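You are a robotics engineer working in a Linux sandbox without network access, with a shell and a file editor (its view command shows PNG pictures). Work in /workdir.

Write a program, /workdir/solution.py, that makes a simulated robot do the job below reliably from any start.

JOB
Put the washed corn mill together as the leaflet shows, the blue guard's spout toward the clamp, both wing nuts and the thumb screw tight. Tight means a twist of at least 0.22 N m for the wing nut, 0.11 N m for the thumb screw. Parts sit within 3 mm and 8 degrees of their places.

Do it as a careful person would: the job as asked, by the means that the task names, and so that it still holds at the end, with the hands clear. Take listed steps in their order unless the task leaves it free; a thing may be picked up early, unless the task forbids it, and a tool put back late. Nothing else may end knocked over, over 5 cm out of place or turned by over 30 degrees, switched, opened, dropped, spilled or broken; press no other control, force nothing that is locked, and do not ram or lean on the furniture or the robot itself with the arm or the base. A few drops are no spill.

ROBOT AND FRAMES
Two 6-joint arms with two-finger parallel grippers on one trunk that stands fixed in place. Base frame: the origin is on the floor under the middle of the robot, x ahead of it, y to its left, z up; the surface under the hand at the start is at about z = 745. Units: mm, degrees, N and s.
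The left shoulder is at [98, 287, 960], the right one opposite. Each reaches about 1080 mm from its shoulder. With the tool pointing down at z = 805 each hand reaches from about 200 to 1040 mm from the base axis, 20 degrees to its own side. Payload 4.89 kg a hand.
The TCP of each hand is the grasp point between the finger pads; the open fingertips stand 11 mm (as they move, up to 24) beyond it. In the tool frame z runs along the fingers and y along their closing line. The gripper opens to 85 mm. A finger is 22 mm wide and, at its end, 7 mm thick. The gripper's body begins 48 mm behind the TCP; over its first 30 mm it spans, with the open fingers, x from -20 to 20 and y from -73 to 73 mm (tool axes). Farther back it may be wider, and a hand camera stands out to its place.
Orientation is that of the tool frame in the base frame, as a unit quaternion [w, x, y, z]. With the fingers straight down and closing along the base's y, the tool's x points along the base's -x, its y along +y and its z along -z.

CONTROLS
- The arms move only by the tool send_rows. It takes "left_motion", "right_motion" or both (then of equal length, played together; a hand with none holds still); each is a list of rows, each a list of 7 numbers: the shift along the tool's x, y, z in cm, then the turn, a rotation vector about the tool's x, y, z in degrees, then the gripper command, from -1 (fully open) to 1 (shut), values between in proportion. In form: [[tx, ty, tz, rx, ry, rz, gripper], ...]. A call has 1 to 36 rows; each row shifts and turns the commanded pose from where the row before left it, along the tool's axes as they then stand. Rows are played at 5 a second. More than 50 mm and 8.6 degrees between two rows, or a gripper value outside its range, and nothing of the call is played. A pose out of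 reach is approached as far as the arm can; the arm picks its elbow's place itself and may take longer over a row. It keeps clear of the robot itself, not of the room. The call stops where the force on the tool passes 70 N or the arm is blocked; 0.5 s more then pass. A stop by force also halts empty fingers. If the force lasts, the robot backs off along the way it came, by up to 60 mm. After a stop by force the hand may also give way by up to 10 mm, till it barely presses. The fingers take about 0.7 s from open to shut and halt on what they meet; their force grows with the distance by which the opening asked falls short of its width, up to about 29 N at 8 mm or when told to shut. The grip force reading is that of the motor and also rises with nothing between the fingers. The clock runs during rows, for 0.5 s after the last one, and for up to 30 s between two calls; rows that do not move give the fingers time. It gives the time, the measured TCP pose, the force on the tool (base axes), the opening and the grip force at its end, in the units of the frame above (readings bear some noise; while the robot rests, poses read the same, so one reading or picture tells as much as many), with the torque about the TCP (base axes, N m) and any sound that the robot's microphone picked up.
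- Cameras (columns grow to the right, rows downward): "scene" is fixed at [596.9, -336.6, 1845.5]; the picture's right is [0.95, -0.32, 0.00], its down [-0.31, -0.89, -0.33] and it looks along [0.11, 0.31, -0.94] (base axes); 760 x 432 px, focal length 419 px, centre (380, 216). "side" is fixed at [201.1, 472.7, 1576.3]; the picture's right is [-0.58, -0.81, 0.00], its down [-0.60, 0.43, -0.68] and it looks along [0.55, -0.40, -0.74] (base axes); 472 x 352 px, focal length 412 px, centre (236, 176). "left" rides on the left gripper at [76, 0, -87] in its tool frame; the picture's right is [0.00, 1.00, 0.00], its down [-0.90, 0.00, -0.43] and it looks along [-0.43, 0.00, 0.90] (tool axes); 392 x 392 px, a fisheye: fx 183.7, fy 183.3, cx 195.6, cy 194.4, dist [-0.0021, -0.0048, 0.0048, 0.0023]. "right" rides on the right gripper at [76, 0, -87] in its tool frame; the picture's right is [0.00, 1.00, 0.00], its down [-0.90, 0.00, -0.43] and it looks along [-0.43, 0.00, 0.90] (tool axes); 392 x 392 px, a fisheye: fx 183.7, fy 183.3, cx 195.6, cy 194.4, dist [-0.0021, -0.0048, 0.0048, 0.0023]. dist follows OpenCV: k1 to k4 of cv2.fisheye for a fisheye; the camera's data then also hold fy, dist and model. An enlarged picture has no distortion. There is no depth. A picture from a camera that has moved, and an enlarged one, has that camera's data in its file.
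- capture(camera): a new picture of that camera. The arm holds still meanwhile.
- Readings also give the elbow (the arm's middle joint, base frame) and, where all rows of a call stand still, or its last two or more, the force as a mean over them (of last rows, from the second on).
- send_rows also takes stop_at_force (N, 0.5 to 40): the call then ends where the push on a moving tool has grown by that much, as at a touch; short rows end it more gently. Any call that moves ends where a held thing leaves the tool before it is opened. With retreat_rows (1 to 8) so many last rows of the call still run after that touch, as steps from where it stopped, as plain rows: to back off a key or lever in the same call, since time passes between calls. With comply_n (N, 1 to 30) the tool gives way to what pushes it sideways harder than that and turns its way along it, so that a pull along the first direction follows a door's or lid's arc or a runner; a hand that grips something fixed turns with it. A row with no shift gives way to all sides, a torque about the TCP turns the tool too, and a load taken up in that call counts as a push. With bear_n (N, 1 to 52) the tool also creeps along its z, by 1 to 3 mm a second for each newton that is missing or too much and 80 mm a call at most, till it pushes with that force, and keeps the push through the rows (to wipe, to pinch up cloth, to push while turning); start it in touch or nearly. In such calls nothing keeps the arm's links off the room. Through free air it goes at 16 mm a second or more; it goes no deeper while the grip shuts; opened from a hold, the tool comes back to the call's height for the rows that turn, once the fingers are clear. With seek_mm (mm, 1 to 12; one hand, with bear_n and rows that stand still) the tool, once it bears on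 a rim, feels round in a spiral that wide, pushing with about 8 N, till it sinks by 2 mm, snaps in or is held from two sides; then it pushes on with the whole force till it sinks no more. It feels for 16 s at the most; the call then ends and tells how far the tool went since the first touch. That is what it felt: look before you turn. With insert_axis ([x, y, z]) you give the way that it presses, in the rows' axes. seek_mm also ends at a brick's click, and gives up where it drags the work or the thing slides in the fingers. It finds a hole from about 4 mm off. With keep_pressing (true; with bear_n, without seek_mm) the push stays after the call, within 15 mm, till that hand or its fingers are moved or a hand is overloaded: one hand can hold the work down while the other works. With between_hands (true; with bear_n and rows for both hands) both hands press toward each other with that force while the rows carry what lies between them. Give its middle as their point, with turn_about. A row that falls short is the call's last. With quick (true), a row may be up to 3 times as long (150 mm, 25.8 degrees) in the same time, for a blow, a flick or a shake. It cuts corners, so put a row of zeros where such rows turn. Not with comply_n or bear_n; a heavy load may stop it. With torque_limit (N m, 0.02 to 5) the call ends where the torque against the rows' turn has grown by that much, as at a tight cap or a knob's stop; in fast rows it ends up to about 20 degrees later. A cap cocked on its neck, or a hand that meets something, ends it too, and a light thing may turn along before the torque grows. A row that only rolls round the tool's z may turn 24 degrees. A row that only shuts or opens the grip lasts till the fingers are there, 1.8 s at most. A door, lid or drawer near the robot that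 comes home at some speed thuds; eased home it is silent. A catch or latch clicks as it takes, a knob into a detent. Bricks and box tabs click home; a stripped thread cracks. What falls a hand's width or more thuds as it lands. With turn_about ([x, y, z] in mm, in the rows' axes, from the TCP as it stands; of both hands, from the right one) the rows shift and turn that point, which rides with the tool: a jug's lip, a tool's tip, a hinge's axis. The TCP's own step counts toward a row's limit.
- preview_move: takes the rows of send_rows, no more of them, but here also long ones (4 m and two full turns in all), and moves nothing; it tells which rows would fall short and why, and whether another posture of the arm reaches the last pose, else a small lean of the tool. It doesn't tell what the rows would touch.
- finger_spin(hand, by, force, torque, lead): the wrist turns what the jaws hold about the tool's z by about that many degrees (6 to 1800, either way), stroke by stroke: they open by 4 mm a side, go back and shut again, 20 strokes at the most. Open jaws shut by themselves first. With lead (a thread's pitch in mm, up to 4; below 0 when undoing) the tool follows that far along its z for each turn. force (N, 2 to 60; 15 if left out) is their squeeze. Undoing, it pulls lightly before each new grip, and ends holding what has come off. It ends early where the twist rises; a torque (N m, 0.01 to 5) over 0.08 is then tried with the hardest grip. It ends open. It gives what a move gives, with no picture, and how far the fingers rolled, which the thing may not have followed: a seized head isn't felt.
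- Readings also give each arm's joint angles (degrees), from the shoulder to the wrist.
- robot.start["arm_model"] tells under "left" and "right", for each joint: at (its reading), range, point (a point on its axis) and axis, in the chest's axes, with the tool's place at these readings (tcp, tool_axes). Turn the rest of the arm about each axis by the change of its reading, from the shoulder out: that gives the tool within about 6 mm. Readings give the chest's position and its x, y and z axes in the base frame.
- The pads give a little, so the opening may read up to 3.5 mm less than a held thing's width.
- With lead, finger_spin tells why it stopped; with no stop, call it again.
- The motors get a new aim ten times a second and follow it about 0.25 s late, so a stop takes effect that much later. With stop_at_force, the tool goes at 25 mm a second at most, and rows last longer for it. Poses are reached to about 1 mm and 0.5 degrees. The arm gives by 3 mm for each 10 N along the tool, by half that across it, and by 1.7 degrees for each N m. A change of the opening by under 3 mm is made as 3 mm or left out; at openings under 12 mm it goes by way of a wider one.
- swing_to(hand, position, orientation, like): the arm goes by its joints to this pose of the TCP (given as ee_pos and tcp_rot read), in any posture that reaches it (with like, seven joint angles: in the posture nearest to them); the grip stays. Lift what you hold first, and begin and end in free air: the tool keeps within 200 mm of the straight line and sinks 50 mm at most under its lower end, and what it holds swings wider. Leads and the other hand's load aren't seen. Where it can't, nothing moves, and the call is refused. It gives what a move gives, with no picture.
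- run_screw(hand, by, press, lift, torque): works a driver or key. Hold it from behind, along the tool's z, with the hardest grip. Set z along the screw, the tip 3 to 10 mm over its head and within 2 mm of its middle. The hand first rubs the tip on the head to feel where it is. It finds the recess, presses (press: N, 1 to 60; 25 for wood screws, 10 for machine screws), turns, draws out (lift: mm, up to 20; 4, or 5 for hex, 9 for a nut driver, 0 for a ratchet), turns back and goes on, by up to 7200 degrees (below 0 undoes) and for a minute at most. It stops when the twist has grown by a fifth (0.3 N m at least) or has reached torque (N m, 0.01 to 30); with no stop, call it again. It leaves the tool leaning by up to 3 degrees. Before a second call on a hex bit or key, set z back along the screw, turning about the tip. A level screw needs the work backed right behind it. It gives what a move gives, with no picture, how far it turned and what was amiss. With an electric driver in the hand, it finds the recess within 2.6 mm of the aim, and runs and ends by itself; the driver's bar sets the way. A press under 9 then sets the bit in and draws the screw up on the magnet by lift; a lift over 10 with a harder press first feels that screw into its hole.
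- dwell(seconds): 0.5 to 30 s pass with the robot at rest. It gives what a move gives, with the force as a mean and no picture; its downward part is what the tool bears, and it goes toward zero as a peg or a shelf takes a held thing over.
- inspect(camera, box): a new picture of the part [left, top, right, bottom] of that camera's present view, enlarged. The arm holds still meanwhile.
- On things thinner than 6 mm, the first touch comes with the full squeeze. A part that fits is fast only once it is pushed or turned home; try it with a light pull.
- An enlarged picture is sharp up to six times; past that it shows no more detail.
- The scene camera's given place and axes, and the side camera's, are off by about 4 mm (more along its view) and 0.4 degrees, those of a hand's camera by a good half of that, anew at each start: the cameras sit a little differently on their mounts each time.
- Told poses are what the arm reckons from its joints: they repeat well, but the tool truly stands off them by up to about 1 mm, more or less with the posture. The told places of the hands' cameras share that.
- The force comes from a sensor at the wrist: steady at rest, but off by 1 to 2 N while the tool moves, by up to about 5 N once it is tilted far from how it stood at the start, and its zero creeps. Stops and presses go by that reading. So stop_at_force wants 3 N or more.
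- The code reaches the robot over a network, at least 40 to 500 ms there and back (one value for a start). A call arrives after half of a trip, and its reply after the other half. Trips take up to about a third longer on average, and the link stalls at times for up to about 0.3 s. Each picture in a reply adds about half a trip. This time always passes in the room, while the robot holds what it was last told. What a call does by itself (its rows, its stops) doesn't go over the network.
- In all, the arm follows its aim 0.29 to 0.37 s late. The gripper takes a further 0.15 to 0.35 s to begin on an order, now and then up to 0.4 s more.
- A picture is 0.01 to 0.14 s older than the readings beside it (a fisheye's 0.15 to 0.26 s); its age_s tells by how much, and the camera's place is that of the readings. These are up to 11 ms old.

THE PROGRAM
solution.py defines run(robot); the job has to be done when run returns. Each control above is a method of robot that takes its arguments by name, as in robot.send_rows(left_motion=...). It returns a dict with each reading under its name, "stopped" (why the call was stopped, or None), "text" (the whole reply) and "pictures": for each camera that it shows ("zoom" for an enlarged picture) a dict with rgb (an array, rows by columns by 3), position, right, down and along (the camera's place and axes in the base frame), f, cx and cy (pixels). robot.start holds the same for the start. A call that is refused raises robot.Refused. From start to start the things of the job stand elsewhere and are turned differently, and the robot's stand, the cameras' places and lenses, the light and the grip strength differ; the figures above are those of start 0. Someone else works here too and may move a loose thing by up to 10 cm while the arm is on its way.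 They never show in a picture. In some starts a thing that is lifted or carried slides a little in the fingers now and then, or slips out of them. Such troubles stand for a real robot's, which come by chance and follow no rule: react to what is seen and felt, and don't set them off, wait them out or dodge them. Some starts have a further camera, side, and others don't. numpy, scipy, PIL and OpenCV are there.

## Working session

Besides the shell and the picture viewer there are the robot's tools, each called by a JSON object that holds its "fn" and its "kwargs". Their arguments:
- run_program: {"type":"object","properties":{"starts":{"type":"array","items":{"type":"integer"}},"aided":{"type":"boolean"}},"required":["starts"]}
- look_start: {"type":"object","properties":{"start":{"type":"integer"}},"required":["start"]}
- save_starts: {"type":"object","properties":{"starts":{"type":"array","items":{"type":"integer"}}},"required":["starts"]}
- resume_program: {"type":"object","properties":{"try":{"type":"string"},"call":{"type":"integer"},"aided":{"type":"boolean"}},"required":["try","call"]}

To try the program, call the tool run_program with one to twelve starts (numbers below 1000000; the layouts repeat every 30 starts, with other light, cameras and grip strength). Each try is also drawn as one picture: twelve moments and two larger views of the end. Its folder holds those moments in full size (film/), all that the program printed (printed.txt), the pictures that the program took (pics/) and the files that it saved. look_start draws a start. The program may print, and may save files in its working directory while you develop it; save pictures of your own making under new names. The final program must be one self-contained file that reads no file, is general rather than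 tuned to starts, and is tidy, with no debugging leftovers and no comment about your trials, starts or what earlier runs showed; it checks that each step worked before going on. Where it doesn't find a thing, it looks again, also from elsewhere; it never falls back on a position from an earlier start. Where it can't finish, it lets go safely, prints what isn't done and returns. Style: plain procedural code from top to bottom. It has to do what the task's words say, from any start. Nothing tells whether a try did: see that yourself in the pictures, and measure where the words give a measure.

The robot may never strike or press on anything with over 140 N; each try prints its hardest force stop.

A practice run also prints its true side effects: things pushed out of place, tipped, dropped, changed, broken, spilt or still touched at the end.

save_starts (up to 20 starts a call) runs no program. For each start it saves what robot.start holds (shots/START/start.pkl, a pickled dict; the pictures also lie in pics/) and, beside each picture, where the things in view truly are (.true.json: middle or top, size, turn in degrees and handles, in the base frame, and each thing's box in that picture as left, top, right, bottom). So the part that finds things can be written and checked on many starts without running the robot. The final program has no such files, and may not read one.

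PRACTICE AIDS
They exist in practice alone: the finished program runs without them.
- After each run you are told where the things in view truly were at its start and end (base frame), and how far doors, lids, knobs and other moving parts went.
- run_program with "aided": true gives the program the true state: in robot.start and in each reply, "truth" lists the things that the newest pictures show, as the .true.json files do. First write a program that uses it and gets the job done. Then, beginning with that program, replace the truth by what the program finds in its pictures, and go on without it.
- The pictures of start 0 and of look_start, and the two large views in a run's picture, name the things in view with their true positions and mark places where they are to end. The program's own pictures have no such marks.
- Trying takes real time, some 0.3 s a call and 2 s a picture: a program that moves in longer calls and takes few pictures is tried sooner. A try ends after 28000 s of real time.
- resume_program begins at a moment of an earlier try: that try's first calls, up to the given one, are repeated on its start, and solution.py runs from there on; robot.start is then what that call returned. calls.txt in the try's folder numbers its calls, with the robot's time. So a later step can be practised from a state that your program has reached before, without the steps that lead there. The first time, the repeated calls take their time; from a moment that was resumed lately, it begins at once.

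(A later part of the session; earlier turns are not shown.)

```bash
cd /workdir && ls && ls src tools && wc -l src/*
```

```text
pics
py
runs
shots
solution.py
src
start0
tmp
tools
src:
10_geom.py
20_parts.py
30_fit.py
40_arm.py
50_look.py
55_find.py
60_handle.py
65_move.py
68_body.py
70_steps.py
75_threads.py
80_run.py

tools:
build.py
dev.py
lg.sh
lint.py
mock.py
mont.py
off.py
pick.py
pk.py
scans.py
shapefit.py
snaps.py
sub.py
truth.py
x_aid.py
x_lib.py
x_lib2.py
x_run.py
  167 src/10_geom.py
  169 src/20_parts.py
  193 src/30_fit.py
  256 src/40_arm.py
  227 src/50_look.py
  230 src/55_find.py
  113 src/60_handle.py
  207 src/65_move.py
   63 src/68_body.py
  134 src/70_steps.py
   80 src/75_threads.py
   47 src/80_run.py
 1886 total
```

```bash
cd /workdir && cat src/10_geom.py src/20_parts.py
```

```text
from itertools import islice, product

import cv2
import numpy as np
from scipy.spatial import KDTree
from scipy.spatial.distance import cdist
from scipy.spatial.transform import Rotation

STATE = {}

# ---------------------------------------------------------------- poses

X, Y, Z = np.eye(3)


def unit(v):
    return v / np.maximum(np.linalg.norm(v, axis=-1, keepdims=True), 1e-9)


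def pose(at=(0, 0, 0), rot=np.eye(3)):
    """4x4 poses from places and rotation matrices (single or stacked)."""
    at, rot = np.asarray(at, float), np.asarray(rot, float)
    T = np.zeros(np.broadcast_shapes(at.shape[:-1], rot.shape[:-2]) + (4, 4))
    T[..., :3, :3], T[..., :3, 3], T[..., 3, 3] = rot, at, 1
    return T


def shift(x=0.0, y=0.0, z=0.0):
    return pose((x, y, z))


def spin(vector):
    """Pose that turns by a rotation vector in radians."""
    vector = np.asarray(vector, float)
    rot = Rotation.from_rotvec(vector.reshape(-1, 3)).as_matrix()
    return pose(rot=rot.reshape(vector.shape[:-1] + (3, 3)))


def turn(axis, degrees):
    return spin(np.radians(np.asarray(degrees, float))[..., None] * axis)


def inv(T):
    back = np.swapaxes(T[..., :3, :3], -1, -2)
    return pose(-(back @ T[..., :3, 3:])[..., 0], back)


def carry(T, points):
    """Points moved by a pose, or by each of a stack of poses."""
    points = np.asarray(points, float)
    place = T[..., None, :3, 3] if points.ndim > 1 else T[..., :3, 3]
    return points @ np.swapaxes(T[..., :3, :3], -1, -2) + place


def about(point, T):
    """The turn T, made about a point."""
    return pose(point) @ T @ pose(-np.asarray(point))


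def swing(a, b):
    """The smallest turn that takes direction a to direction b."""
    axis = np.cross(a, b)
    if np.linalg.norm(axis) < 1e-6:
        axis = np.cross(a, X if abs(a[0]) < 0.9 else Y)
    return spin(unit(axis) * np.arccos(np.clip(unit(a) @ unit(b), -1, 1)))


def angle(a, b):
    return np.degrees(np.arccos(np.clip(np.sum(unit(a) * unit(b), -1), -1, 1)))


def heading(v):
    return np.degrees(np.arctan2(v[..., 1], v[..., 0]))


def wrap(degrees, period=360):
    return (degrees + period / 2) % period - period / 2


def rotvec(T):
    return Rotation.from_matrix(T[..., :3, :3]).as_rotvec()


# ---------------------------------------------------------------- solids


def lathe(profile, frame=np.eye(4)):
    """Rings of a turned solid. A profile point is (radius, z) or (half flats, z, sides)."""
    a = np.radians(np.arange(48) * 7.5)
    rings = []
    for r, z, *sides in profile:
        if sides:
            r = r / np.cos(wrap(a, 2 * np.pi / sides[0]))
        rings.append(np.stack([r * np.cos(a), r * np.sin(a), np.full(48, float(z))], 1))
    return carry(frame, np.array(rings))


def rod(r, z0, z1, frame=np.eye(4), bore=0.0):
    return lathe([(bore, z0), (r, z0), (r, z1), (bore, z1)], frame)


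def slab(outline, z0, z1, frame=np.eye(4)):
    """Rings of a convex outline drawn out from z0 to z1."""
    outline = np.array(outline, float)
    middle = np.broadcast_to(outline.mean(0), outline.shape)
    rings = [np.c_[xy, np.full(len(xy), float(z))]
             for xy, z in ((middle, z0), (outline, z0), (outline, z1), (middle, z1))]
    return carry(frame, np.array(rings))


def box(x0, x1, y0, y1, z0, z1, frame=np.eye(4)):
    return slab([(x0, y0), (x1, y0), (x1, y1), (x0, y1)], z0, z1, frame)


def coil(r, wire, z0, z1, turns, start=0.0):
    """Rings of a wire wound round the z axis."""
    t = np.linspace(0, 1, int(abs(turns) * 24) + 1)
    a, b = np.radians(start + 360 * turns * t)[:, None], np.radians(np.arange(18) * 20)
    size = np.where((t > 0) & (t < 1), wire, 0)[:, None]
    radius = r + size * np.cos(b)
    return np.stack([radius * np.cos(a), radius * np.sin(a),
                     (z0 + (z1 - z0) * t)[:, None] + size * np.sin(b)], -1)


def thin(points, cell):
    """One point of each occupied cell of a grid."""
    key = np.floor(points / cell).astype(np.int64) @ [1, 4096, 4096 ** 2]
    return points[np.unique(key, return_index=True)[1]]


def skin_of(solids, step):
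    """Points on the surfaces of solids, about a step apart."""
    points = []
    for rings in solids:
        for a, b in zip(rings, np.roll(rings, -1, 0)):
            a2, b2 = np.roll(a, -1, 0), np.roll(b, -1, 0)
            n = [int(np.linalg.norm(d, axis=-1).max() / step * 1.3) + 2
                 for d in (b - a, np.r_[a2 - a, b2 - b])]
            u = np.linspace(0, 1, n[0])[:, None, None, None]
            v = np.linspace(0, 1, n[1])[:, None, None]
            points.append(thin(((a + (a2 - a) * v) * (1 - u) + (b + (b2 - b) * v) * u).reshape(-1, 3), step))
    return thin(np.concatenate(points), step)


def make_model(solids, step):
    """Surface points, and points along all mesh edges with the normals to both sides."""
    edges = []
    for v in solids:
        up, on = np.roll(v, -1, 0), np.roll(v, -1, 1)
        area = np.cross(on - up, np.roll(up, -1, 1) - v)
        area *= np.sign(np.sum(area * (v - v.mean((0, 1)))))
        normal = unit(area) * (np.linalg.norm(area, axis=-1, keepdims=True) > 1e-6)
        edges += [np.stack([v, end, normal, np.roll(normal, 1, k)], -2).reshape(-1, 4, 3)
                  for k, end in ((0, on), (1, up))]
    a, b, n1, n2 = np.concatenate(edges).transpose(1, 0, 2)
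    bend = angle(n1, n2)
    real = (bend > 2) & (np.linalg.norm(n1, axis=1) * np.linalg.norm(n2, axis=1) > 0.5)
    length = np.linalg.norm(b - a, axis=1) * real
    total = np.cumsum(length)
    s = np.arange(0.6 * step, total[-1], 1.2 * step)
    k = np.searchsorted(total, s)
    skin = skin_of(solids, 0.7 * step)
    middle = (skin.min(0) + skin.max(0)) / 2
    return dict(at=b[k] + unit(a - b)[k] * (total[k] - s)[:, None], along=unit(b - a)[k],
                n1=n1[k], n2=n2[k], sharp=bend[k] > 28, step=step, middle=middle,
                radius=np.linalg.norm(skin - middle, axis=1).max(),
                skin=skin, hull=thin(skin, 1.4), rough=thin(skin, 6), rims={})
# ---------------------------------------------------------------- the parts (mm; z is up as fitted)

UPRIGHT, ALONG_X, ON_EDGE = np.eye(4), turn(Y, 90), turn(X, 90)
STUDS = (78.0, -78.0)
ANY_WAY = None


def body_solids():
    """The barrel's axis is z, the hopper socket points along x and the clamp the other way."""
    half = [(34 * np.cos(a), 34 * np.sin(a)) for a in np.linspace(-1.153, 1.153, 18)]
    half += [(11, 83.6), (9.5, 87.1), (6, 88.6), (-6, 88.6), (-9.5, 87.1), (-11, 83.6)]
    level = shift(z=55) @ ALONG_X
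    return [lathe([(0, 0), (24, 0), (24, 5.7), (15.5, 9.7), (15.5, 22), (21.5, 27), (21.5, 77), (0, 77)]),
            slab(half + [(-x, -y) for x, y in half], 77, 85),
            lathe([(15.8, 55), (19, 84), (19, 85, 6), (19, 89, 6), (15.8, 89)]),
            rod(18.9, 20, 57.8, level, 13.7),
            lathe([(0, -20), (13, -20), (13, -63.5), (18, -81.5), (0, -81.5)], level),
            box(-91.2, -81.5, -34, 34, 0, 80.5), box(-140.8, -91.2, -13, 13, 0, 11),
            box(-140.8, -131.6, -13, 13, 11, 68.4),
            lathe([(0, -154), (4, -154), (4, -111), (11, -111), (11, -108), (0, -108)], level),
            rod(2.5, -26, 26, shift(-149.5, 0, 55) @ ON_EDGE),
            *[lathe([(0, 85), (3.9, 85), (3.9, 143), (2.9, 144), (0, 144)], shift(y=y)) for y in STUDS]]


def auger_solids():
    return [lathe([(0, 0), (4.9, 0), (5.9, 2), (5.9, 24.7), (13.9, 24.7), (13.9, 27.7), (9, 27.7),
                   (9, 82.8), (6, 83.8), (6, 91.4), (5.7, 91.4, 4), (5.7, 107.3, 4), (5.5, 107.3),
                   (5.5, 131), (4, 134), (0, 134)]),
            coil(11.2, 3.6, 29.7, 81.3, 3.61)]


def ring_burr_solids():
    return [lathe([(19.5, 0, 6), (27, 0), (27, 8.4), (19.5, 8.4, 6)]),
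            *[box(23, 27, -0.75, 0.75, 7, 8.9, turn(Z, a)) for a in range(0, 360, 10)]]


def yoke_solids():
    under, over = [(67, 0), (28.5, 0), (20.4, 35.9), (10, 38.4)], [(67, 7.1), (35.4, 7.1), (25.4, 45.7), (10, 48.9)]
    bar = [[(a, -7.6, b), (a, 7.6, b), (c, 7.6, d), (c, -7.6, d)] for (a, b), (c, d) in zip(under, over)]
    bar = np.array([[(67, 0, 0)] * 4, *bar, [(10, 0, 38.4)] * 4], float)
    return [rod(11.7, 36.9, 50.5, bore=3.9), *[carry(turn(Z, a), bar) for a in (90, -90)],
            *[rod(11.85, 0, 9.3, shift(y=y), 4.4) for y in STUDS]]


def wing_nut_solids():
    wing = [(7.5, 2.3), (14.1, 4.1), (19.8, 15.2), (18, 20.2), (12, 20.7), (7.5, 10.8)]
    return [rod(8.5, 0, 10.1, bore=4.2), *[slab(wing, -1.75, 1.75, turn(Z, a) @ ON_EDGE) for a in (0, 180)]]


def thumb_screw_solids():
    head = [(3.5, 23.6), (15.6, 32.9), (15.6, 41.7), (14.1, 44.6), (11.4, 46.3)]
    return [lathe([(0, 0), (2.7, 0), (3.7, 1), (3.7, 18.5), (8, 18.5), (8, 23.6), (0, 23.6)]),
            slab(head + [(-x, z) for x, z in head[::-1]], -2.15, 2.15, ON_EDGE)]


def hopper_solids():
    return [lathe([(12.2, 0), (12.4, 0), (13.4, 2), (13.4, 25.6), (17.9, 25.6), (17.9, 45), (43.2, 95.7),
                   (41.1, 95.7), (14.9, 45)])]


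def pinch(z, width, depths, headings=ANY_WAY, slope=0, x=0, cost=0):
    """A place to pinch a part: the width there, how far the tips may reach past it, and the closing line."""
    return (x, 0, z), width, depths, headings, slope, cost


def kind(solids, step, colour, fold, lies, pinches, rests=(0,), rights=0, hinges=ANY_WAY, two_sided=False, mistakes=()):
    """A kind of part.

    fold: how many turns about z fit alike (24 for a round part). lies: the attitudes in which it may be found.
    rests: the tilts at which it may be set down, tipped about lines with the headings hinges; it falls upright
    from as far as rights. mistakes: turns that hardly change its looks."""
    return dict(model=make_model(solids, step), colour=colour, fold=fold, lies=lies, pinches=pinches,
                rests=rests, rights=rights, hinges=hinges, two_sided=two_sided, mistakes=mistakes)


def tipped(*degrees, axis=X):
    return list(turn(axis, degrees))


KINDS = {
    "body": kind(body_solids(), 1.0, "steel", 1, [UPRIGHT], [pinch(55, 26, (14, 10), (90,), x=-56)]),
    "hopper": kind(hopper_solids(), 1.0, "blue", 24, tipped(90, 72, 180), [pinch(36.5, 35.8, (12, 8))], (72,)),
    "yoke": kind(yoke_solids(), 1.0, "steel", 2, tipped(0, 90, axis=Y),
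                 [pinch(44, 23.4, (6, 3), (0,)), pinch(44, 26.5, (8,), (0,), 22, cost=3),
                  pinch(43.7, 13.6, (9, 6), (0,), 90, cost=2)], (0, 22, 95), 22, (90,)),
    "auger": kind(auger_solids(), 0.8, "steel", 24, [UPRIGHT, *ALONG_X @ turn(Z, np.arange(3) * 120)],
                  [pinch(100, 11.4, (9, 6, 4), (0, 90)), pinch(100, 13, (9, 6, 4), cost=1.5)], (90,),
                  mistakes=tipped(60, 120, 180, 240, 300, axis=Z)),
    "guard": kind([rod(30.35, 0, 21.6, bore=28.3), box(-51.9, -30.5, -11.75, 11.75, 0, 18.5)], 0.6, "blue", 1,
                  [UPRIGHT], [pinch(11, 60.7, (7, 4), (60, 75, 90, 105, 120)),
                              pinch(10, 23.5, (6, 3), (90,), x=-42, cost=2)], (0, 30, 58), 58, (90,),
                  mistakes=tipped(180)),
    "hub burr": kind([lathe([(6.5, 0.85, 4), (27, 0.85), (27, 5.9), (13, 10), (12.95, 19), (6.5, 19, 4)])], 0.6,
                     "steel", 4, tipped(0, 137, 180), [pinch(14.5, 26, (3.5, 2)), pinch(3.5, 54, (8, 5, 2), cost=3)],
                     (0, 35, 62), 62),
    "ring burr": kind(ring_burr_solids(), 0.6, "steel", 6, tipped(0, 180), [pinch(4.5, 47, (3, 2), (0, 60, 120))],
                      (0, 35, 68), 68, (0, 60, 120), mistakes=tipped(180)),
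    "thumb screw": kind(thumb_screw_solids(), 0.6, "steel", 2, tipped(0, 106, 76),
                        [pinch(37, 4.3, (8, 4), (90,)), pinch(37, 31.2, (4, 2.5, 1.5), (0,), cost=1)],
                        (104,), 0, (0,)),
    "wing nut": kind(wing_nut_solids(), 0.6, "steel", 2, tipped(0, 90, 120, 180),
                     [pinch(5, 17, (3, 2), (90,)), pinch(5, 17, (3, 2), (72, 108), cost=1),
                      pinch(15, 39.6, (6, 2), (0,), cost=2)], (0, 32, 122), 32, (0,)),
    "cup": kind([lathe([(0, 7), (6.1, 7), (6.1, 0), (12.45, 0), (12.45, 11.3), (7.5, 12.4), (0, 13)])], 0.6, "steel",
                24, tipped(0, 90, 180), [pinch(5.5, 25, (6, 3.5, 2)), pinch(3, 25, (2,), cost=1)], (0, 45, 90), 45),
    "sleeve": kind([rod(8.9, 0.3, 29.7, bore=4.4)], 0.6, "brass", 24, tipped(0, 90),
                   [pinch(15, 18, (6, 3, 0))], (0, 90), two_sided=True),
    "thrust ring": kind([rod(13.7, 0, 5.9, bore=6.1)], 0.6, "brass", 24, tipped(0, 90),
                        [pinch(3, 27.4, (6, 2, 1, 0))], (0, 55), 55, two_sided=True),
    "spring": kind([lathe([(8.4, 1.8), (9.4, 0.8), (9.9, 0.8), (10.9, 1.8), (10.9, 11.8), (9.9, 12.8), (9.4, 12.8),
                           (8.4, 11.8)])], 0.6, "green", 24, tipped(0, 90), [pinch(7, 22, (5, 3))], (0, 40), 40,
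                   two_sided=True),
    "washer": kind([rod(11, 0.4, 3.5, bore=4.4)], 0.6, "red", 24, [UPRIGHT, shift(z=10)],
                   [pinch(2, 22, (5, 1.2, 0.6))], (0, 55), 55, two_sided=True),
}
PAIRS = ("wing nut", "sleeve", "washer")


def step(part, mate, seat, focus, radius, lead, drop=0, guided=0, push=5):
    """A step of the leaflet: a part goes to its seat, a pose in the frame of its mate.

    focus, radius: the piece of the mate by which the part is aimed. lead: how far before its seat
    the part is clear of all else. drop: how far before its seat it is let go. guided: from how far
    it finds its own way if it sticks. push: the force (N) at which it counts as stuck."""
    return dict(part=part, mate=mate, seat=seat, focus=focus, radius=radius, lead=lead, drop=drop,
                guided=guided, push=push)


STEPS = [step("auger", "body", shift(z=3), (0, 0, 87), 40, 88, 7, guided=40, push=10),
         step("ring burr", "body", shift(z=85), (0, 0, 87), 40, 54),
         step("hub burr", "auger", shift(z=90.5), (0, 0, 112), 28, 44),
         step("guard", "body", shift(z=85), (0, 0, 87), 50, 54),
         step("thrust ring", "auger", shift(z=110), (0, 0, 122), 20, 25),
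         step("spring", "auger", shift(z=116), (0, 0, 125), 18, 19),
         step("cup", "auger", shift(z=129.5), (0, 0, 130), 15, 5),
         *[step("sleeve", "body", shift(0, y, 85), (0, y, 130), 22, 60, 20) for y in STUDS],
         step("yoke", "body", shift(z=115), (0, 0, 130), 90, 30),
         *[step("washer", "body", shift(0, y, 124.5), (0, y, 134), 18, 20, 6) for y in STUDS],
         *[step("wing nut", "body", shift(0, y, 137), (0, y, 136), 18, 7) for y in STUDS],
         step("thumb screw", "yoke", shift(z=40), (0, 0, 44), 25, 10.5),
         step("hopper", "body", shift(33, 0, 55) @ ALONG_X, (57, 0, 55), 30, 25)]

# home: height in the body when tight. tips: where the finger tips hold. wide: their opening between strokes.
THREADS = {"wing nut": dict(home=128.5, tips=4.5, width=17, wide=48, twist=0.33),
           "thumb screw": dict(home=148, tips=34, width=4.3, wide=42, twist=0.19)}
PITCH = 1.25

# Colours as log(red / green) and log(blue / green), less those of the mat.
PALETTE = {"mat": (0, 0), "wood": (-0.21, -0.22), "steel": (-0.33, 0.04), "blue": (-0.33, 0.4),
           "brass": (-0.14, -0.55), "green": (-0.6, -0.24), "red": (0.17, -0.02)}

PAD = make_model([slab([(11, -37.5), *[(7 + 4 * np.cos(a), 4 * np.sin(a) - 4) for a in np.radians(np.arange(5) * 22.5)],
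                        *[(-7 - 4 * np.sin(a), 4 * np.cos(a) - 4) for a in np.radians(np.arange(5) * 22.5)],
                        (-11, -37.5)], -6.8, 0, ON_EDGE)], 0.6)

# The bench's frame lies in the middle of the mat's top, x away from the robot.
MAT_HALF, MAT_THICK = np.array([150, 430]), 9
TABLE_TOP = 745
SCREW_STAND = shift(100, -280, 14)
MAT = make_model([box(-150, 150, -430, 430, -MAT_THICK, 0)], 6)
FIXTURES = make_model([lathe([(7, 0), (20, 0, 4), (20, 24, 4), (7, 24)], shift(100, -210)),
                       lathe([(4.5, -14), (15, -14, 4), (15, 0, 4), (4.5, 0)], SCREW_STAND),
                       *[rod(3.5, 0, 14, shift(-110, y)) for y in (330, 390)],
                       *[rod(6.5, 0, 10, shift(-110, y)) for y in (210, 270)],
                       box(-106, -64, -210, -202, 0, 29), box(-106, -98, -210, -202, 29, 39),
                       box(-72, -64, -210, -202, 29, 39), box(-122, -110, -290, -280, 0, 10),
                       box(-60, -48, -290, -280, 0, 10)], 1.0)
TRAY = make_model([box(20, 335, -720, -462, -MAT_THICK, 75)], 6)
LEAFLET = make_model([box(0, 3, -210, 210, 0, 297, turn(Y, 29.5))], 4)
```

```bash
cd /workdir && cat src/30_fit.py src/40_arm.py
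```

```text
# ---------------------------------------------------------------- fitting models to pictures


def camera_of(view):
    """Pose of a picture's camera, with the mount's measured correction."""
    return view["told"] @ STATE["mount"][view["camera"]]


def edge_distances(tone):
    """For eight directions across an edge: each pixel's distance (in quarters) to the nearest such edge."""
    gx, gy = (cv2.Sobel(tone, cv2.CV_32F, *order) for order in ((1, 0), (0, 1)))
    edges = cv2.Canny((gx * 250).astype(np.int16), (gy * 250).astype(np.int16), 50, 90, L2gradient=True) > 0
    across = np.degrees(np.arctan2(2 * (gx * gy).sum(-1), (gx * gx - gy * gy).sum(-1))) / 2
    layers = [1 - np.uint8(edges & (abs(wrap(across - a, 180)) < 20)) for a in np.arange(8) * 22.5]
    return np.dstack([np.uint8(cv2.distanceTransform(layer, cv2.DIST_L2, 3).clip(0, 63) * 4) for layer in layers])


def make_view(picture, camera):
    rot = np.array([picture["right"], picture["down"], picture["along"]], float).T
    told = pose(picture["position"], Rotation.from_matrix(rot).as_matrix())
    tone = cv2.GaussianBlur(np.log(picture["rgb"].astype(np.float32) + 25), (0, 0), 0.8)
    return dict(camera=camera, told=told, f=picture["f"], c=np.array([picture["cx"], picture["cy"]]) - 0.5,
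                rgb=picture["rgb"], tone=tone, distances=edge_distances(tone), cover=np.zeros((0, 3)), fingers=None)


def project(view, points):
    back, points = inv(camera_of(view)), np.asarray(points, float)
    local = back[:3, :3] @ points.reshape(-1, 3).T + back[:3, 3:]
    pixels = local[:2] * (view["f"] / np.maximum(local[2], 1)) + view["c"][:, None]
    return np.moveaxis(pixels.reshape(2, *points.shape[:-1]), 0, -1)


def scale_of(view, point):
    """Pixels to the millimetre at a point."""
    return view["f"] / np.linalg.norm(point - camera_of(view)[:3, 3])


def in_picture(view, pixels, margin=3):
    rows, columns = (np.array(view["rgb"].shape[:2]) - 1) / 2
    return (abs(pixels[..., 0] - columns) < columns - margin) & (abs(pixels[..., 1] - rows) < rows - margin)


def values_at(image, pixels, *layer):
    column, row = (np.clip(pixels[..., k] + 0.5, 0, image.shape[1 - k] - 1).astype(int) for k in (0, 1))
    return image[(row, column, *layer)]


def unhidden(points, blockers, eye, target, cell):
    """Which points the eye sees past the blockers (surface points less than a cell apart)."""
    frame = inv(pose(eye) @ swing(Z, target - eye))
    scale = np.linalg.norm(target - eye) / cell
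    p, b = carry(frame, points), carry(frame, blockers)
    b = b[b[:, 2] > 5]
    spot = p[:, :2] / p[:, 2:] * scale
    low = spot.min(0) - 2
    spot = (spot - low).astype(int)
    cells = np.floor(b[:, :2] / b[:, 2:] * scale - low).astype(int)
    depth = np.full(np.minimum(spot.max(0) + 3, 1500), 1e6, np.float32)
    inside = np.all((cells >= 0) & (cells < depth.shape), 1)
    np.minimum.at(depth, tuple(cells[inside].T), b[inside, 2].astype(np.float32))
    depth = cv2.dilate(depth, np.ones((3, 3)))
    return p[:, 2] < depth[tuple(np.minimum(spot, np.array(depth.shape) - 1).T)] + 1.2 * cell


def past_fingers(points, eye, tool, width):
    """Which points the eye sees past the fingers and palm of a hand."""
    half = hand_boxes(width)[:5]
    low = np.concatenate([half[:, 0:6:2], half[:, [0, 3, 4]] * [1, -1, 1]])
    high = np.concatenate([half[:, 1:6:2], half[:, [1, 2, 5]] * [1, -1, 1]])
    start = carry(inv(tool), eye)
    ray = (carry(inv(tool), points) - start)[:, None] + 1e-9
    a, b = (low - start) / ray, (high - start) / ray
    enter, leave = np.minimum(a, b).max(-1), np.maximum(a, b).min(-1)
    return ~np.any((enter < leave) & (enter < 1) & (leave > 0), 1)


def outline(model, eye):
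    """Indices of the model's edge points that an eye at this place in its frame sees."""
    ray = eye - model["at"]
    front1, front2 = (np.einsum("ij,ij->i", ray, model[n]) > 0 for n in ("n1", "n2"))
    k = np.flatnonzero(np.where(model["sharp"], front1 | front2, front1 != front2))
    k = k[np.abs(np.sum(unit(ray[k]) * model["along"][k], 1)) < 0.94]
    return k[unhidden(model["at"][k], model["skin"], eye, model["middle"], model["step"])]


def seen_edges(model, T, view):
    """The part's edge points that fall in a picture and that nothing known covers."""
    eye = camera_of(view)[:3, 3]
    k = outline(model, carry(inv(T), eye))
    k = k[in_picture(view, project(view, carry(T, model["at"][k])))]
    if len(k) and view["fingers"]:
        k = k[past_fingers(carry(T, model["at"][k]), eye, *view["fingers"])]
    if len(k) and len(view["cover"]):
        k = k[unhidden(carry(T, model["at"][k]), view["cover"], eye, carry(T, model["middle"]), 2.0)]
    return k


def edge_offsets(model, T, view, k, reach):
    """For each edge point: how far (mm) the best picture edge lies to its side, and how clear it is."""
    points = carry(T, model["at"][k])
    ray = points - camera_of(view)[:3, 3]
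    along = model["along"][k] @ T[:3, :3].T
    side = unit(np.cross(along, ray))
    pixel = project(view, points)
    tangent = unit(project(view, points + 0.1 * along) - pixel)
    normal = tangent[:, ::-1] * [-1, 1]
    gain = np.sum((project(view, points + 0.1 * side) - pixel) * normal, 1) / 0.1
    n = int(np.clip(2 * reach * np.median(np.abs(gain)), 3, 40)) + 2
    steps = np.arange(-n, n + 1)
    grid = pixel[:, None] + steps[:, None] * normal[:, None]
    lines = [cv2.remap(view["tone"], (grid + d * tangent[:, None]).astype(np.float32), None,
                       cv2.INTER_LINEAR, borderMode=cv2.BORDER_REPLICATE) for d in (-2.5, 0, 2.5)]
    line = sum(lines) / 3
    slope = np.linalg.norm(line[:, 2:] - line[:, :-2], axis=-1)
    slant = np.linalg.norm(lines[2] - lines[0], axis=-1)[:, 2:-2] * 0.4
    before, here, after = slope[:, :-2], slope[:, 1:-1], slope[:, 2:]
    clear = np.clip((here - 1.5 * slant - 0.03) / 0.09, 0, 1) * ((here >= before) & (here > after))
    exact = steps[2:-2] + np.clip(0.5 * (before - after) / np.minimum(before - 2 * here + after, -1e-6), -1, 1)
    offset = exact / gain[:, None]
    spread = np.maximum(reach, 1.0 / np.abs(gain))[:, None]
    merit = clear * np.exp(-0.5 * (offset / spread) ** 2)
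    best = np.arange(len(k)), np.argmax(merit * (1 + np.minimum(here, 0.5)), 1)
    return points, side, offset[best], merit[best]


def agreement(model, T, views, reach=0.3):
    """Length (mm) of the part's edges that the pictures confirm, and its share of those in view."""
    found = total = 0
    for view in views:
        k = seen_edges(model, T, view)
        if len(k):
            found += edge_offsets(model, T, view, k, reach)[3].sum()
            total += len(k)
    return found * 1.2 * model["step"], found / max(total, 1)


def robust_step(J, gap, weight, reach):
    """Weighted least squares that pays little heed to gaps which don't fit the rest."""
    w = weight
    for _ in range(4):
        move = np.linalg.solve(J.T @ (J * w[:, None]) + 0.05 * np.eye(J.shape[1]), J.T @ (w * gap))
        w = weight / (1 + ((gap - J @ move) / (0.5 * reach)) ** 2)
    return move


def refine(model, T, views, reaches=(2, 1.4, 1, 0.7, 0.5, 0.4, 0.3), free=np.eye(6)):
    """Moves a part till its edges lie on those of the pictures.

    free: columns are the allowed motions (shift, then turn about its middle) in base axes."""
    for round_, reach in enumerate(reaches):
        if round_ % 3 == 0:
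            seen = [seen_edges(model, T, view) for view in views]
        middle = carry(T, model["middle"])
        rows, gaps, weights = [np.zeros((0, 6))], [[]], [[]]
        for view, k in zip(views, seen):
            if len(k):
                points, side, offset, merit = edge_offsets(model, T, view, k, reach)
                rows.append(np.c_[side, np.cross(points - middle, side) / model["radius"]])
                gaps.append(offset)
                weights.append(merit ** 0.5)
        move = free @ robust_step(np.concatenate(rows) @ free, np.concatenate(gaps), np.concatenate(weights), reach)
        T = pose(move[:3]) @ about(middle, spin(move[3:] / model["radius"])) @ T
    return T


def closeness(model, k, T, pixels, view, spread):
    """How near (0 to 1) the edge points k come to a picture's edges; pixels has them at poses much like T."""
    at, along = model["at"][k], model["along"][k]
    scale = scale_of(view, carry(T, model["middle"]))
    way = np.round(heading(project(view, carry(T, at + along)) - project(view, carry(T, at))) / 22.5 + 4).astype(int)
    gaps = values_at(view["distances"], pixels, way % 8) / (4 * spread * scale)
    return np.where(in_picture(view, pixels), np.exp(-gaps), 0.3).mean(-1)


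def jiggle(model, T, views, size):
    """Draws a pose that is about size mm off toward the pictures' edges, by random trials that close in."""
    chance = np.random.default_rng(0)
    for spread in np.geomspace(size, 0.9, 7):
        moves = chance.normal(size=(250, 6)) * spread * np.repeat([0.6, 1 / model["radius"]], 3)
        poses, scores = T @ about_middle(model, moves), np.zeros(len(moves))
        for view in views:
            k = seen_edges(model, T, view)
            k = k[::len(k) // 80 + 1]
            if len(k):
                scores += closeness(model, k, T, project(view, carry(poses, model["at"][k])), view, spread)
        T = T @ about_middle(model, moves[np.argsort(-scores)[:8]].mean(0))
    return T


def about_middle(model, moves):
    return about(model["middle"], pose(moves[..., :3]) @ spin(moves[..., 3:]))
# ---------------------------------------------------------------- the arms

HANDS = {"left": 1, "right": -1}
DOWN = pose(rot=np.diag([-1.0, 1.0, -1.0]))
UPPER_ARM, FOREARM, SIDE_STEP, WRIST_LINK, TOOL_LENGTH = 425, 392, 134, 100, 242
OPEN, SHUT = 85.2, 0.6


def shoulder(hand):
    return np.array([60.0, 420 * HANDS[hand], 960])


def nearer_hand(point):
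    return "left" if point[1] > 0 else "right"


def joints(hand, T):
    """Pan, lift, elbow, and the tool's pitch, lean and roll (degrees) for tool poses."""
    wrist = T[..., :3, 3] - TOOL_LENGTH * T[..., :3, 2] - shoulder(hand)
    out = np.sqrt(np.maximum(wrist[..., 0] ** 2 + wrist[..., 1] ** 2 - SIDE_STEP ** 2, 1))
    pan = np.arctan2(wrist[..., 1], wrist[..., 0]) + HANDS[hand] * np.arctan2(SIDE_STEP, out)
    M = spin(-pan[..., None] * Z) @ T @ DOWN
    pitch = np.arctan2(M[..., 0, 2], M[..., 2, 2])
    r, z = out - WRIST_LINK * np.cos(pitch), wrist[..., 2] + WRIST_LINK * np.sin(pitch)
    elbow = np.arccos(np.clip((r * r + z * z - UPPER_ARM ** 2 - FOREARM ** 2) / (2 * UPPER_ARM * FOREARM), -1, 1))
    lift = np.arctan2(r, z) - np.arctan2(FOREARM * np.sin(elbow), UPPER_ARM + FOREARM * np.cos(elbow))
    lean, roll = -np.arcsin(np.clip(M[..., 1, 2], -1, 1)), np.arctan2(M[..., 1, 0], M[..., 1, 1])
    return np.degrees(np.stack([pan, lift, elbow, pitch, lean, roll], -1))


def slack(hand, T):
    """Degrees left to the nearest joint limit or singular posture; below 0 a pose is out of reach."""
    _, lift, elbow, pitch, lean, roll = np.moveaxis(joints(hand, T), -1, 0)
    return np.min([elbow - 15, 150 - elbow, 166 - abs(roll), 68 - abs(lean), lift + elbow - pitch + 55,
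                   255 - lift - elbow + pitch], 0)


def arm_at(hand, q):
    """Tool pose for joint angles, and points along the forearm and wrist."""
    pan, (lift, elbow, pitch) = turn(Z, q[0]), np.radians(q[1:4])
    upper = UPPER_ARM * np.array([np.sin(lift), 0, np.cos(lift)])
    fore = FOREARM * np.array([np.sin(lift + elbow), 0, np.cos(lift + elbow)])
    inner = upper + fore - HANDS[hand] * SIDE_STEP * Y
    wrist = inner + WRIST_LINK * np.array([np.cos(pitch), 0, -np.sin(pitch)])
    links = shoulder(hand) + carry(pan, [upper + fore / 3, upper + fore * 2 / 3, upper + fore, inner, wrist])
    return pose(links[-1]) @ pan @ turn(Y, q[3]) @ turn(X, q[4]) @ turn(Z, q[5]) @ DOWN @ shift(z=TOOL_LENGTH), links


def tool_of(hand):
    w, x, y, z = STATE["now"][hand + "_tcp_rot"]
    return pose(STATE["now"][hand + "_ee_pos"], Rotation.from_quat([x, y, z, w]).as_matrix())


def opening_of(hand):
    return STATE["now"][hand + "_opening"]


def finger_tip(width):
    """How far the finger tips stand beyond the TCP at an opening."""
    return np.sqrt(57.15 ** 2 - (width / 2 - 5) ** 2) - 32.85


# ---------------------------------------------------------------- keeping clear of things


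def hand_boxes(width):
    """The half of the gripper with y > 0, in the tool frame: x, y and z ranges, and a safety margin."""
    y, tip = width / 2, finger_tip(width)
    return np.array([(-11, 11, y, y + 7, tip - 38, tip, 0), (-7.5, 7.5, y + 7, y + 13, tip - 46, tip - 7, 0.5),
                     (-19.5, 19.5, y / 2 + 3, y + 13, -60, tip - 39, 1), (-13.5, 13.5, y, y + 31, -70, tip - 43, 2),
                     (-20, 20, 0, 42, -100, -48, 1), (-14, 14, 0, 67, -105, -62, 3),
                     (-54, 38, 0, 15, -125, -82, 4), (-38, 38, 0, 38, -TOOL_LENGTH, -99, 4),
                     (38, 99, 0, 15, -127, -82, 5)], float)


def floor_under(points):
    """Height of the mat, or else of the table, under points."""
    local = carry(inv(STATE["bench"]), points)
    on_mat = np.all(np.abs(local[..., :2]) < MAT_HALF + 1, -1)
    return STATE["bench"][2, 3] - MAT_THICK * ~on_mat


def placed(thing, density):
    return carry(thing["pose"], thing["model"][density])


def obstacles(skip=(), near=None):
    """Points on all that stands on the bench, set closely round the place near."""
    things = [t for t in STATE["furniture"] + STATE["things"]
              if t["pose"] is not None and not t["hand"] and not any(t is s for s in skip)]
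    points = [placed(t, "rough") for t in things]
    if near is not None:
        fine = np.concatenate([placed(t, "hull") for t in things])
        points.append(fine[np.linalg.norm(fine - near, axis=1) < 48])
    return np.concatenate(points)


def headroom(T, width):
    """Least height (mm) of the hand over the bench."""
    boxes = hand_boxes(width)
    corners = np.where(np.indices((2, 2, 2)).reshape(3, 8, 1).T, boxes[:, None, 1:6:2], boxes[:, None, 0:6:2])
    corners = carry(T, np.concatenate([corners, corners * [1, -1, 1]], 1))
    return np.min(corners[..., 2] - floor_under(corners) - boxes[:, 6:])


def clearance(hand, T, width, points):
    """Least gap (mm), up to 20, between the points and the hand or its wrist."""
    boxes = hand_boxes(width)
    low, high, margin = boxes[:, 0:6:2], boxes[:, 1:6:2], boxes[:, 6]
    links = arm_at(hand, joints(hand, T))[1]
    gaps = [np.min(links[:, 2] - floor_under(links)) - 70, cdist(links, points).min() - 70]
    local = (points - T[:3, 3]) @ T[:3, :3]
    local = local[np.einsum("ij,ij->i", local, local) < 290 ** 2].T.copy()
    local[1] = np.abs(local[1])
    local = local[:, np.all((local > low.min(0)[:, None] - 25) & (local < high.max(0)[:, None] + 25), 0)]
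    for a, b, m in zip(low[..., None], high[..., None], margin):
        gaps.append(np.maximum(a - local, local - b).max(0).min(initial=25) - m)
    return min(gaps)


def room(hand, T, points):
    """Least gap to bench and points of the hand as it now is, with what it holds, at a pose."""
    gap, thing = min(headroom(T, opening_of(hand)), clearance(hand, T, opening_of(hand), points)), held_by(hand)
    if thing is None:
        return gap
    load = carry(T @ thing["grip"], thing["model"]["rough"])
    near = points[np.all((points > load.min(0) - 25) & (points < load.max(0) + 25), 1)]
    return min(gap, np.min(load[:, 2] - floor_under(load)), cdist(load, near).min(initial=25) - 3)


def held_by(hand):
    return next((t for t in STATE["things"] if t["hand"] == hand), None)


# ---------------------------------------------------------------- moving


def note(reply):
    """Keeps a reply's readings. What is held rides with its hand; what slipped out lies somewhere below."""
    STATE["now"] = reply
    for thing in STATE["things"]:
        if thing["hand"]:
            thing["pose"] = tool_of(thing["hand"]) @ thing["grip"]
            if opening_of(thing["hand"]) < SHUT:
                lose(thing)
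    return reply


def lose(thing):
    points = placed(thing, "rough")
    thing.update(hand=None, pose=shift(z=np.max(floor_under(points) - points[:, 2])) @ thing["pose"])


def play(hand, poses, **options):
    """Runs the commanded pose through poses, one row each; tells whether it got to the end."""
    for k in range(0, len(poses), 36):
        way = np.array([STATE["aim"][hand], *poses[k:k + 36]])
        steps = inv(way[:-1]) @ way[1:]
        rows = np.c_[steps[:, :3, 3] / 10, np.degrees(rotvec(steps)), np.full(len(steps), STATE["grip"][hand])]
        reply = note(STATE["robot"].send_rows(**{hand + "_motion": rows.round(5).tolist()}, **options))
        STATE["aim"][hand] = tool_of(hand) if reply["stopped"] else way[-1]
        if reply["stopped"]:
            rest(hand, 3)
            return False
    return True


def trim(hand):
    """In free air, draws the reckoned commanded pose toward the measured one, whose joints stick a little."""
    aim, tool = STATE["aim"][hand], tool_of(hand)
    off = tool[:3, 3] - aim[:3, 3]
    STATE["aim"][hand] = pose(off * (0.3 if np.linalg.norm(off) < 1.2 else 0.9)) @ aim @ spin(0.6 * rotvec(inv(aim) @ tool))


def rest(hand, rows=2, **options):
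    return note(STATE["robot"].send_rows(**{hand + "_motion": [[0] * 6 + [STATE["grip"][hand]]] * rows}, **options))


def set_fingers(hand, width):
    grip = float(np.clip(1 - width / OPEN * 2, -1, 1))
    if grip != STATE["grip"][hand]:
        STATE["grip"][hand] = grip
        rest(hand, 1)


def open_if_empty(hand):
    if held_by(hand) is None:
        set_fingers(hand, OPEN)


def straight(A, B, step=45.0):
    """Poses on the straight way from A to B, no more than a row apart."""
    way, turning = B[:3, 3] - A[:3, 3], rotvec(inv(A) @ B)
    n = int(max(np.linalg.norm(way) / step, np.degrees(np.linalg.norm(turning)) / 8)) + 1
    share = np.arange(1, n + 1)[:, None] / n
    return list(pose(share * way) @ A @ spin(share * turning))


def by_joints(hand, A, B):
    """Poses on the way from A to B that turns all joints evenly, no more than a row apart."""
    a, b = joints(hand, A), joints(hand, B)
    fine = np.array([arm_at(hand, a + (b - a) * s)[0] for s in np.linspace(0, 1, 13)])
    steps = inv(fine[:-1]) @ fine[1:]
    rows = np.maximum(np.linalg.norm(steps[:, :3, 3], axis=1) / 45, np.degrees(np.linalg.norm(rotvec(steps), axis=1)) / 8)
    n = int(12 * rows.max()) + 1
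    return [arm_at(hand, a + (b - a) * k / n)[0] for k in range(1, n + 1)]


def glide(hand, goal, step=45.0, **options):
    return np.allclose(STATE["aim"][hand], goal) or play(hand, straight(STATE["aim"][hand], goal, step), **options)


def raised(hand, T, height):
    """The pose lifted to a height, and drawn toward the shoulder as far as its reach needs."""
    T = shift(z=max(height - T[2, 3], 0)) @ T
    inward = unit((shoulder(hand) - T[:3, 3]) * [1, 1, 0])
    tries = pose(np.arange(0, 300, 10)[:, None] * inward) @ T
    return tries[np.argmax(slack(hand, tries) > 0)]


def route(hand, goal):
    """The lowest clear way to a goal, or None."""
    start, points = STATE["aim"][hand], obstacles()
    ends = [(T[:3, 3], room(hand, T, points)) for T in (start, goal)]

    def clear(T, margin):
        needed = min(margin, *[gap - 2.5 + 0.05 * np.linalg.norm(T[:3, 3] - at) for at, gap in ends])
        return room(hand, T, points) > needed

    for margin, rise in product((10, 3), (0, 30, 60, 100, 150, 200, 260, 330, 420)):
        height = min(start[2, 3], goal[2, 3]) + rise
        up, over = raised(hand, start, height), raised(hand, goal, height)
        way = [start, *straight(start, up), *by_joints(hand, up, over), *straight(over, goal)]
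        way = [B for A, B in zip(way, way[1:]) if not np.allclose(A, B, atol=0.01)] or [goal]
        checks = [T for A, B in zip([start] + way, way) for T in straight(A, B, 15)]
        if slack(hand, np.array(checks)).min() > -3 and all(clear(T, margin) for T in checks):
            return way
    return None


def travel(hand, goal):
    """Takes the hand to a goal by a clear way, with the other hand out of the way."""
    park("right" if hand == "left" else "left")
    way = route(hand, goal)
    STATE["parked"].discard(hand)
    if way is None or not play(hand, way + [goal]):
        return False
    trim(hand)
    return True


def park(hand):
    if hand not in STATE["parked"]:
        way = route(hand, pose((480, 560 * HANDS[hand], 1020)) @ DOWN)
        if way is not None and play(hand, way):
            STATE["parked"].add(hand)
```

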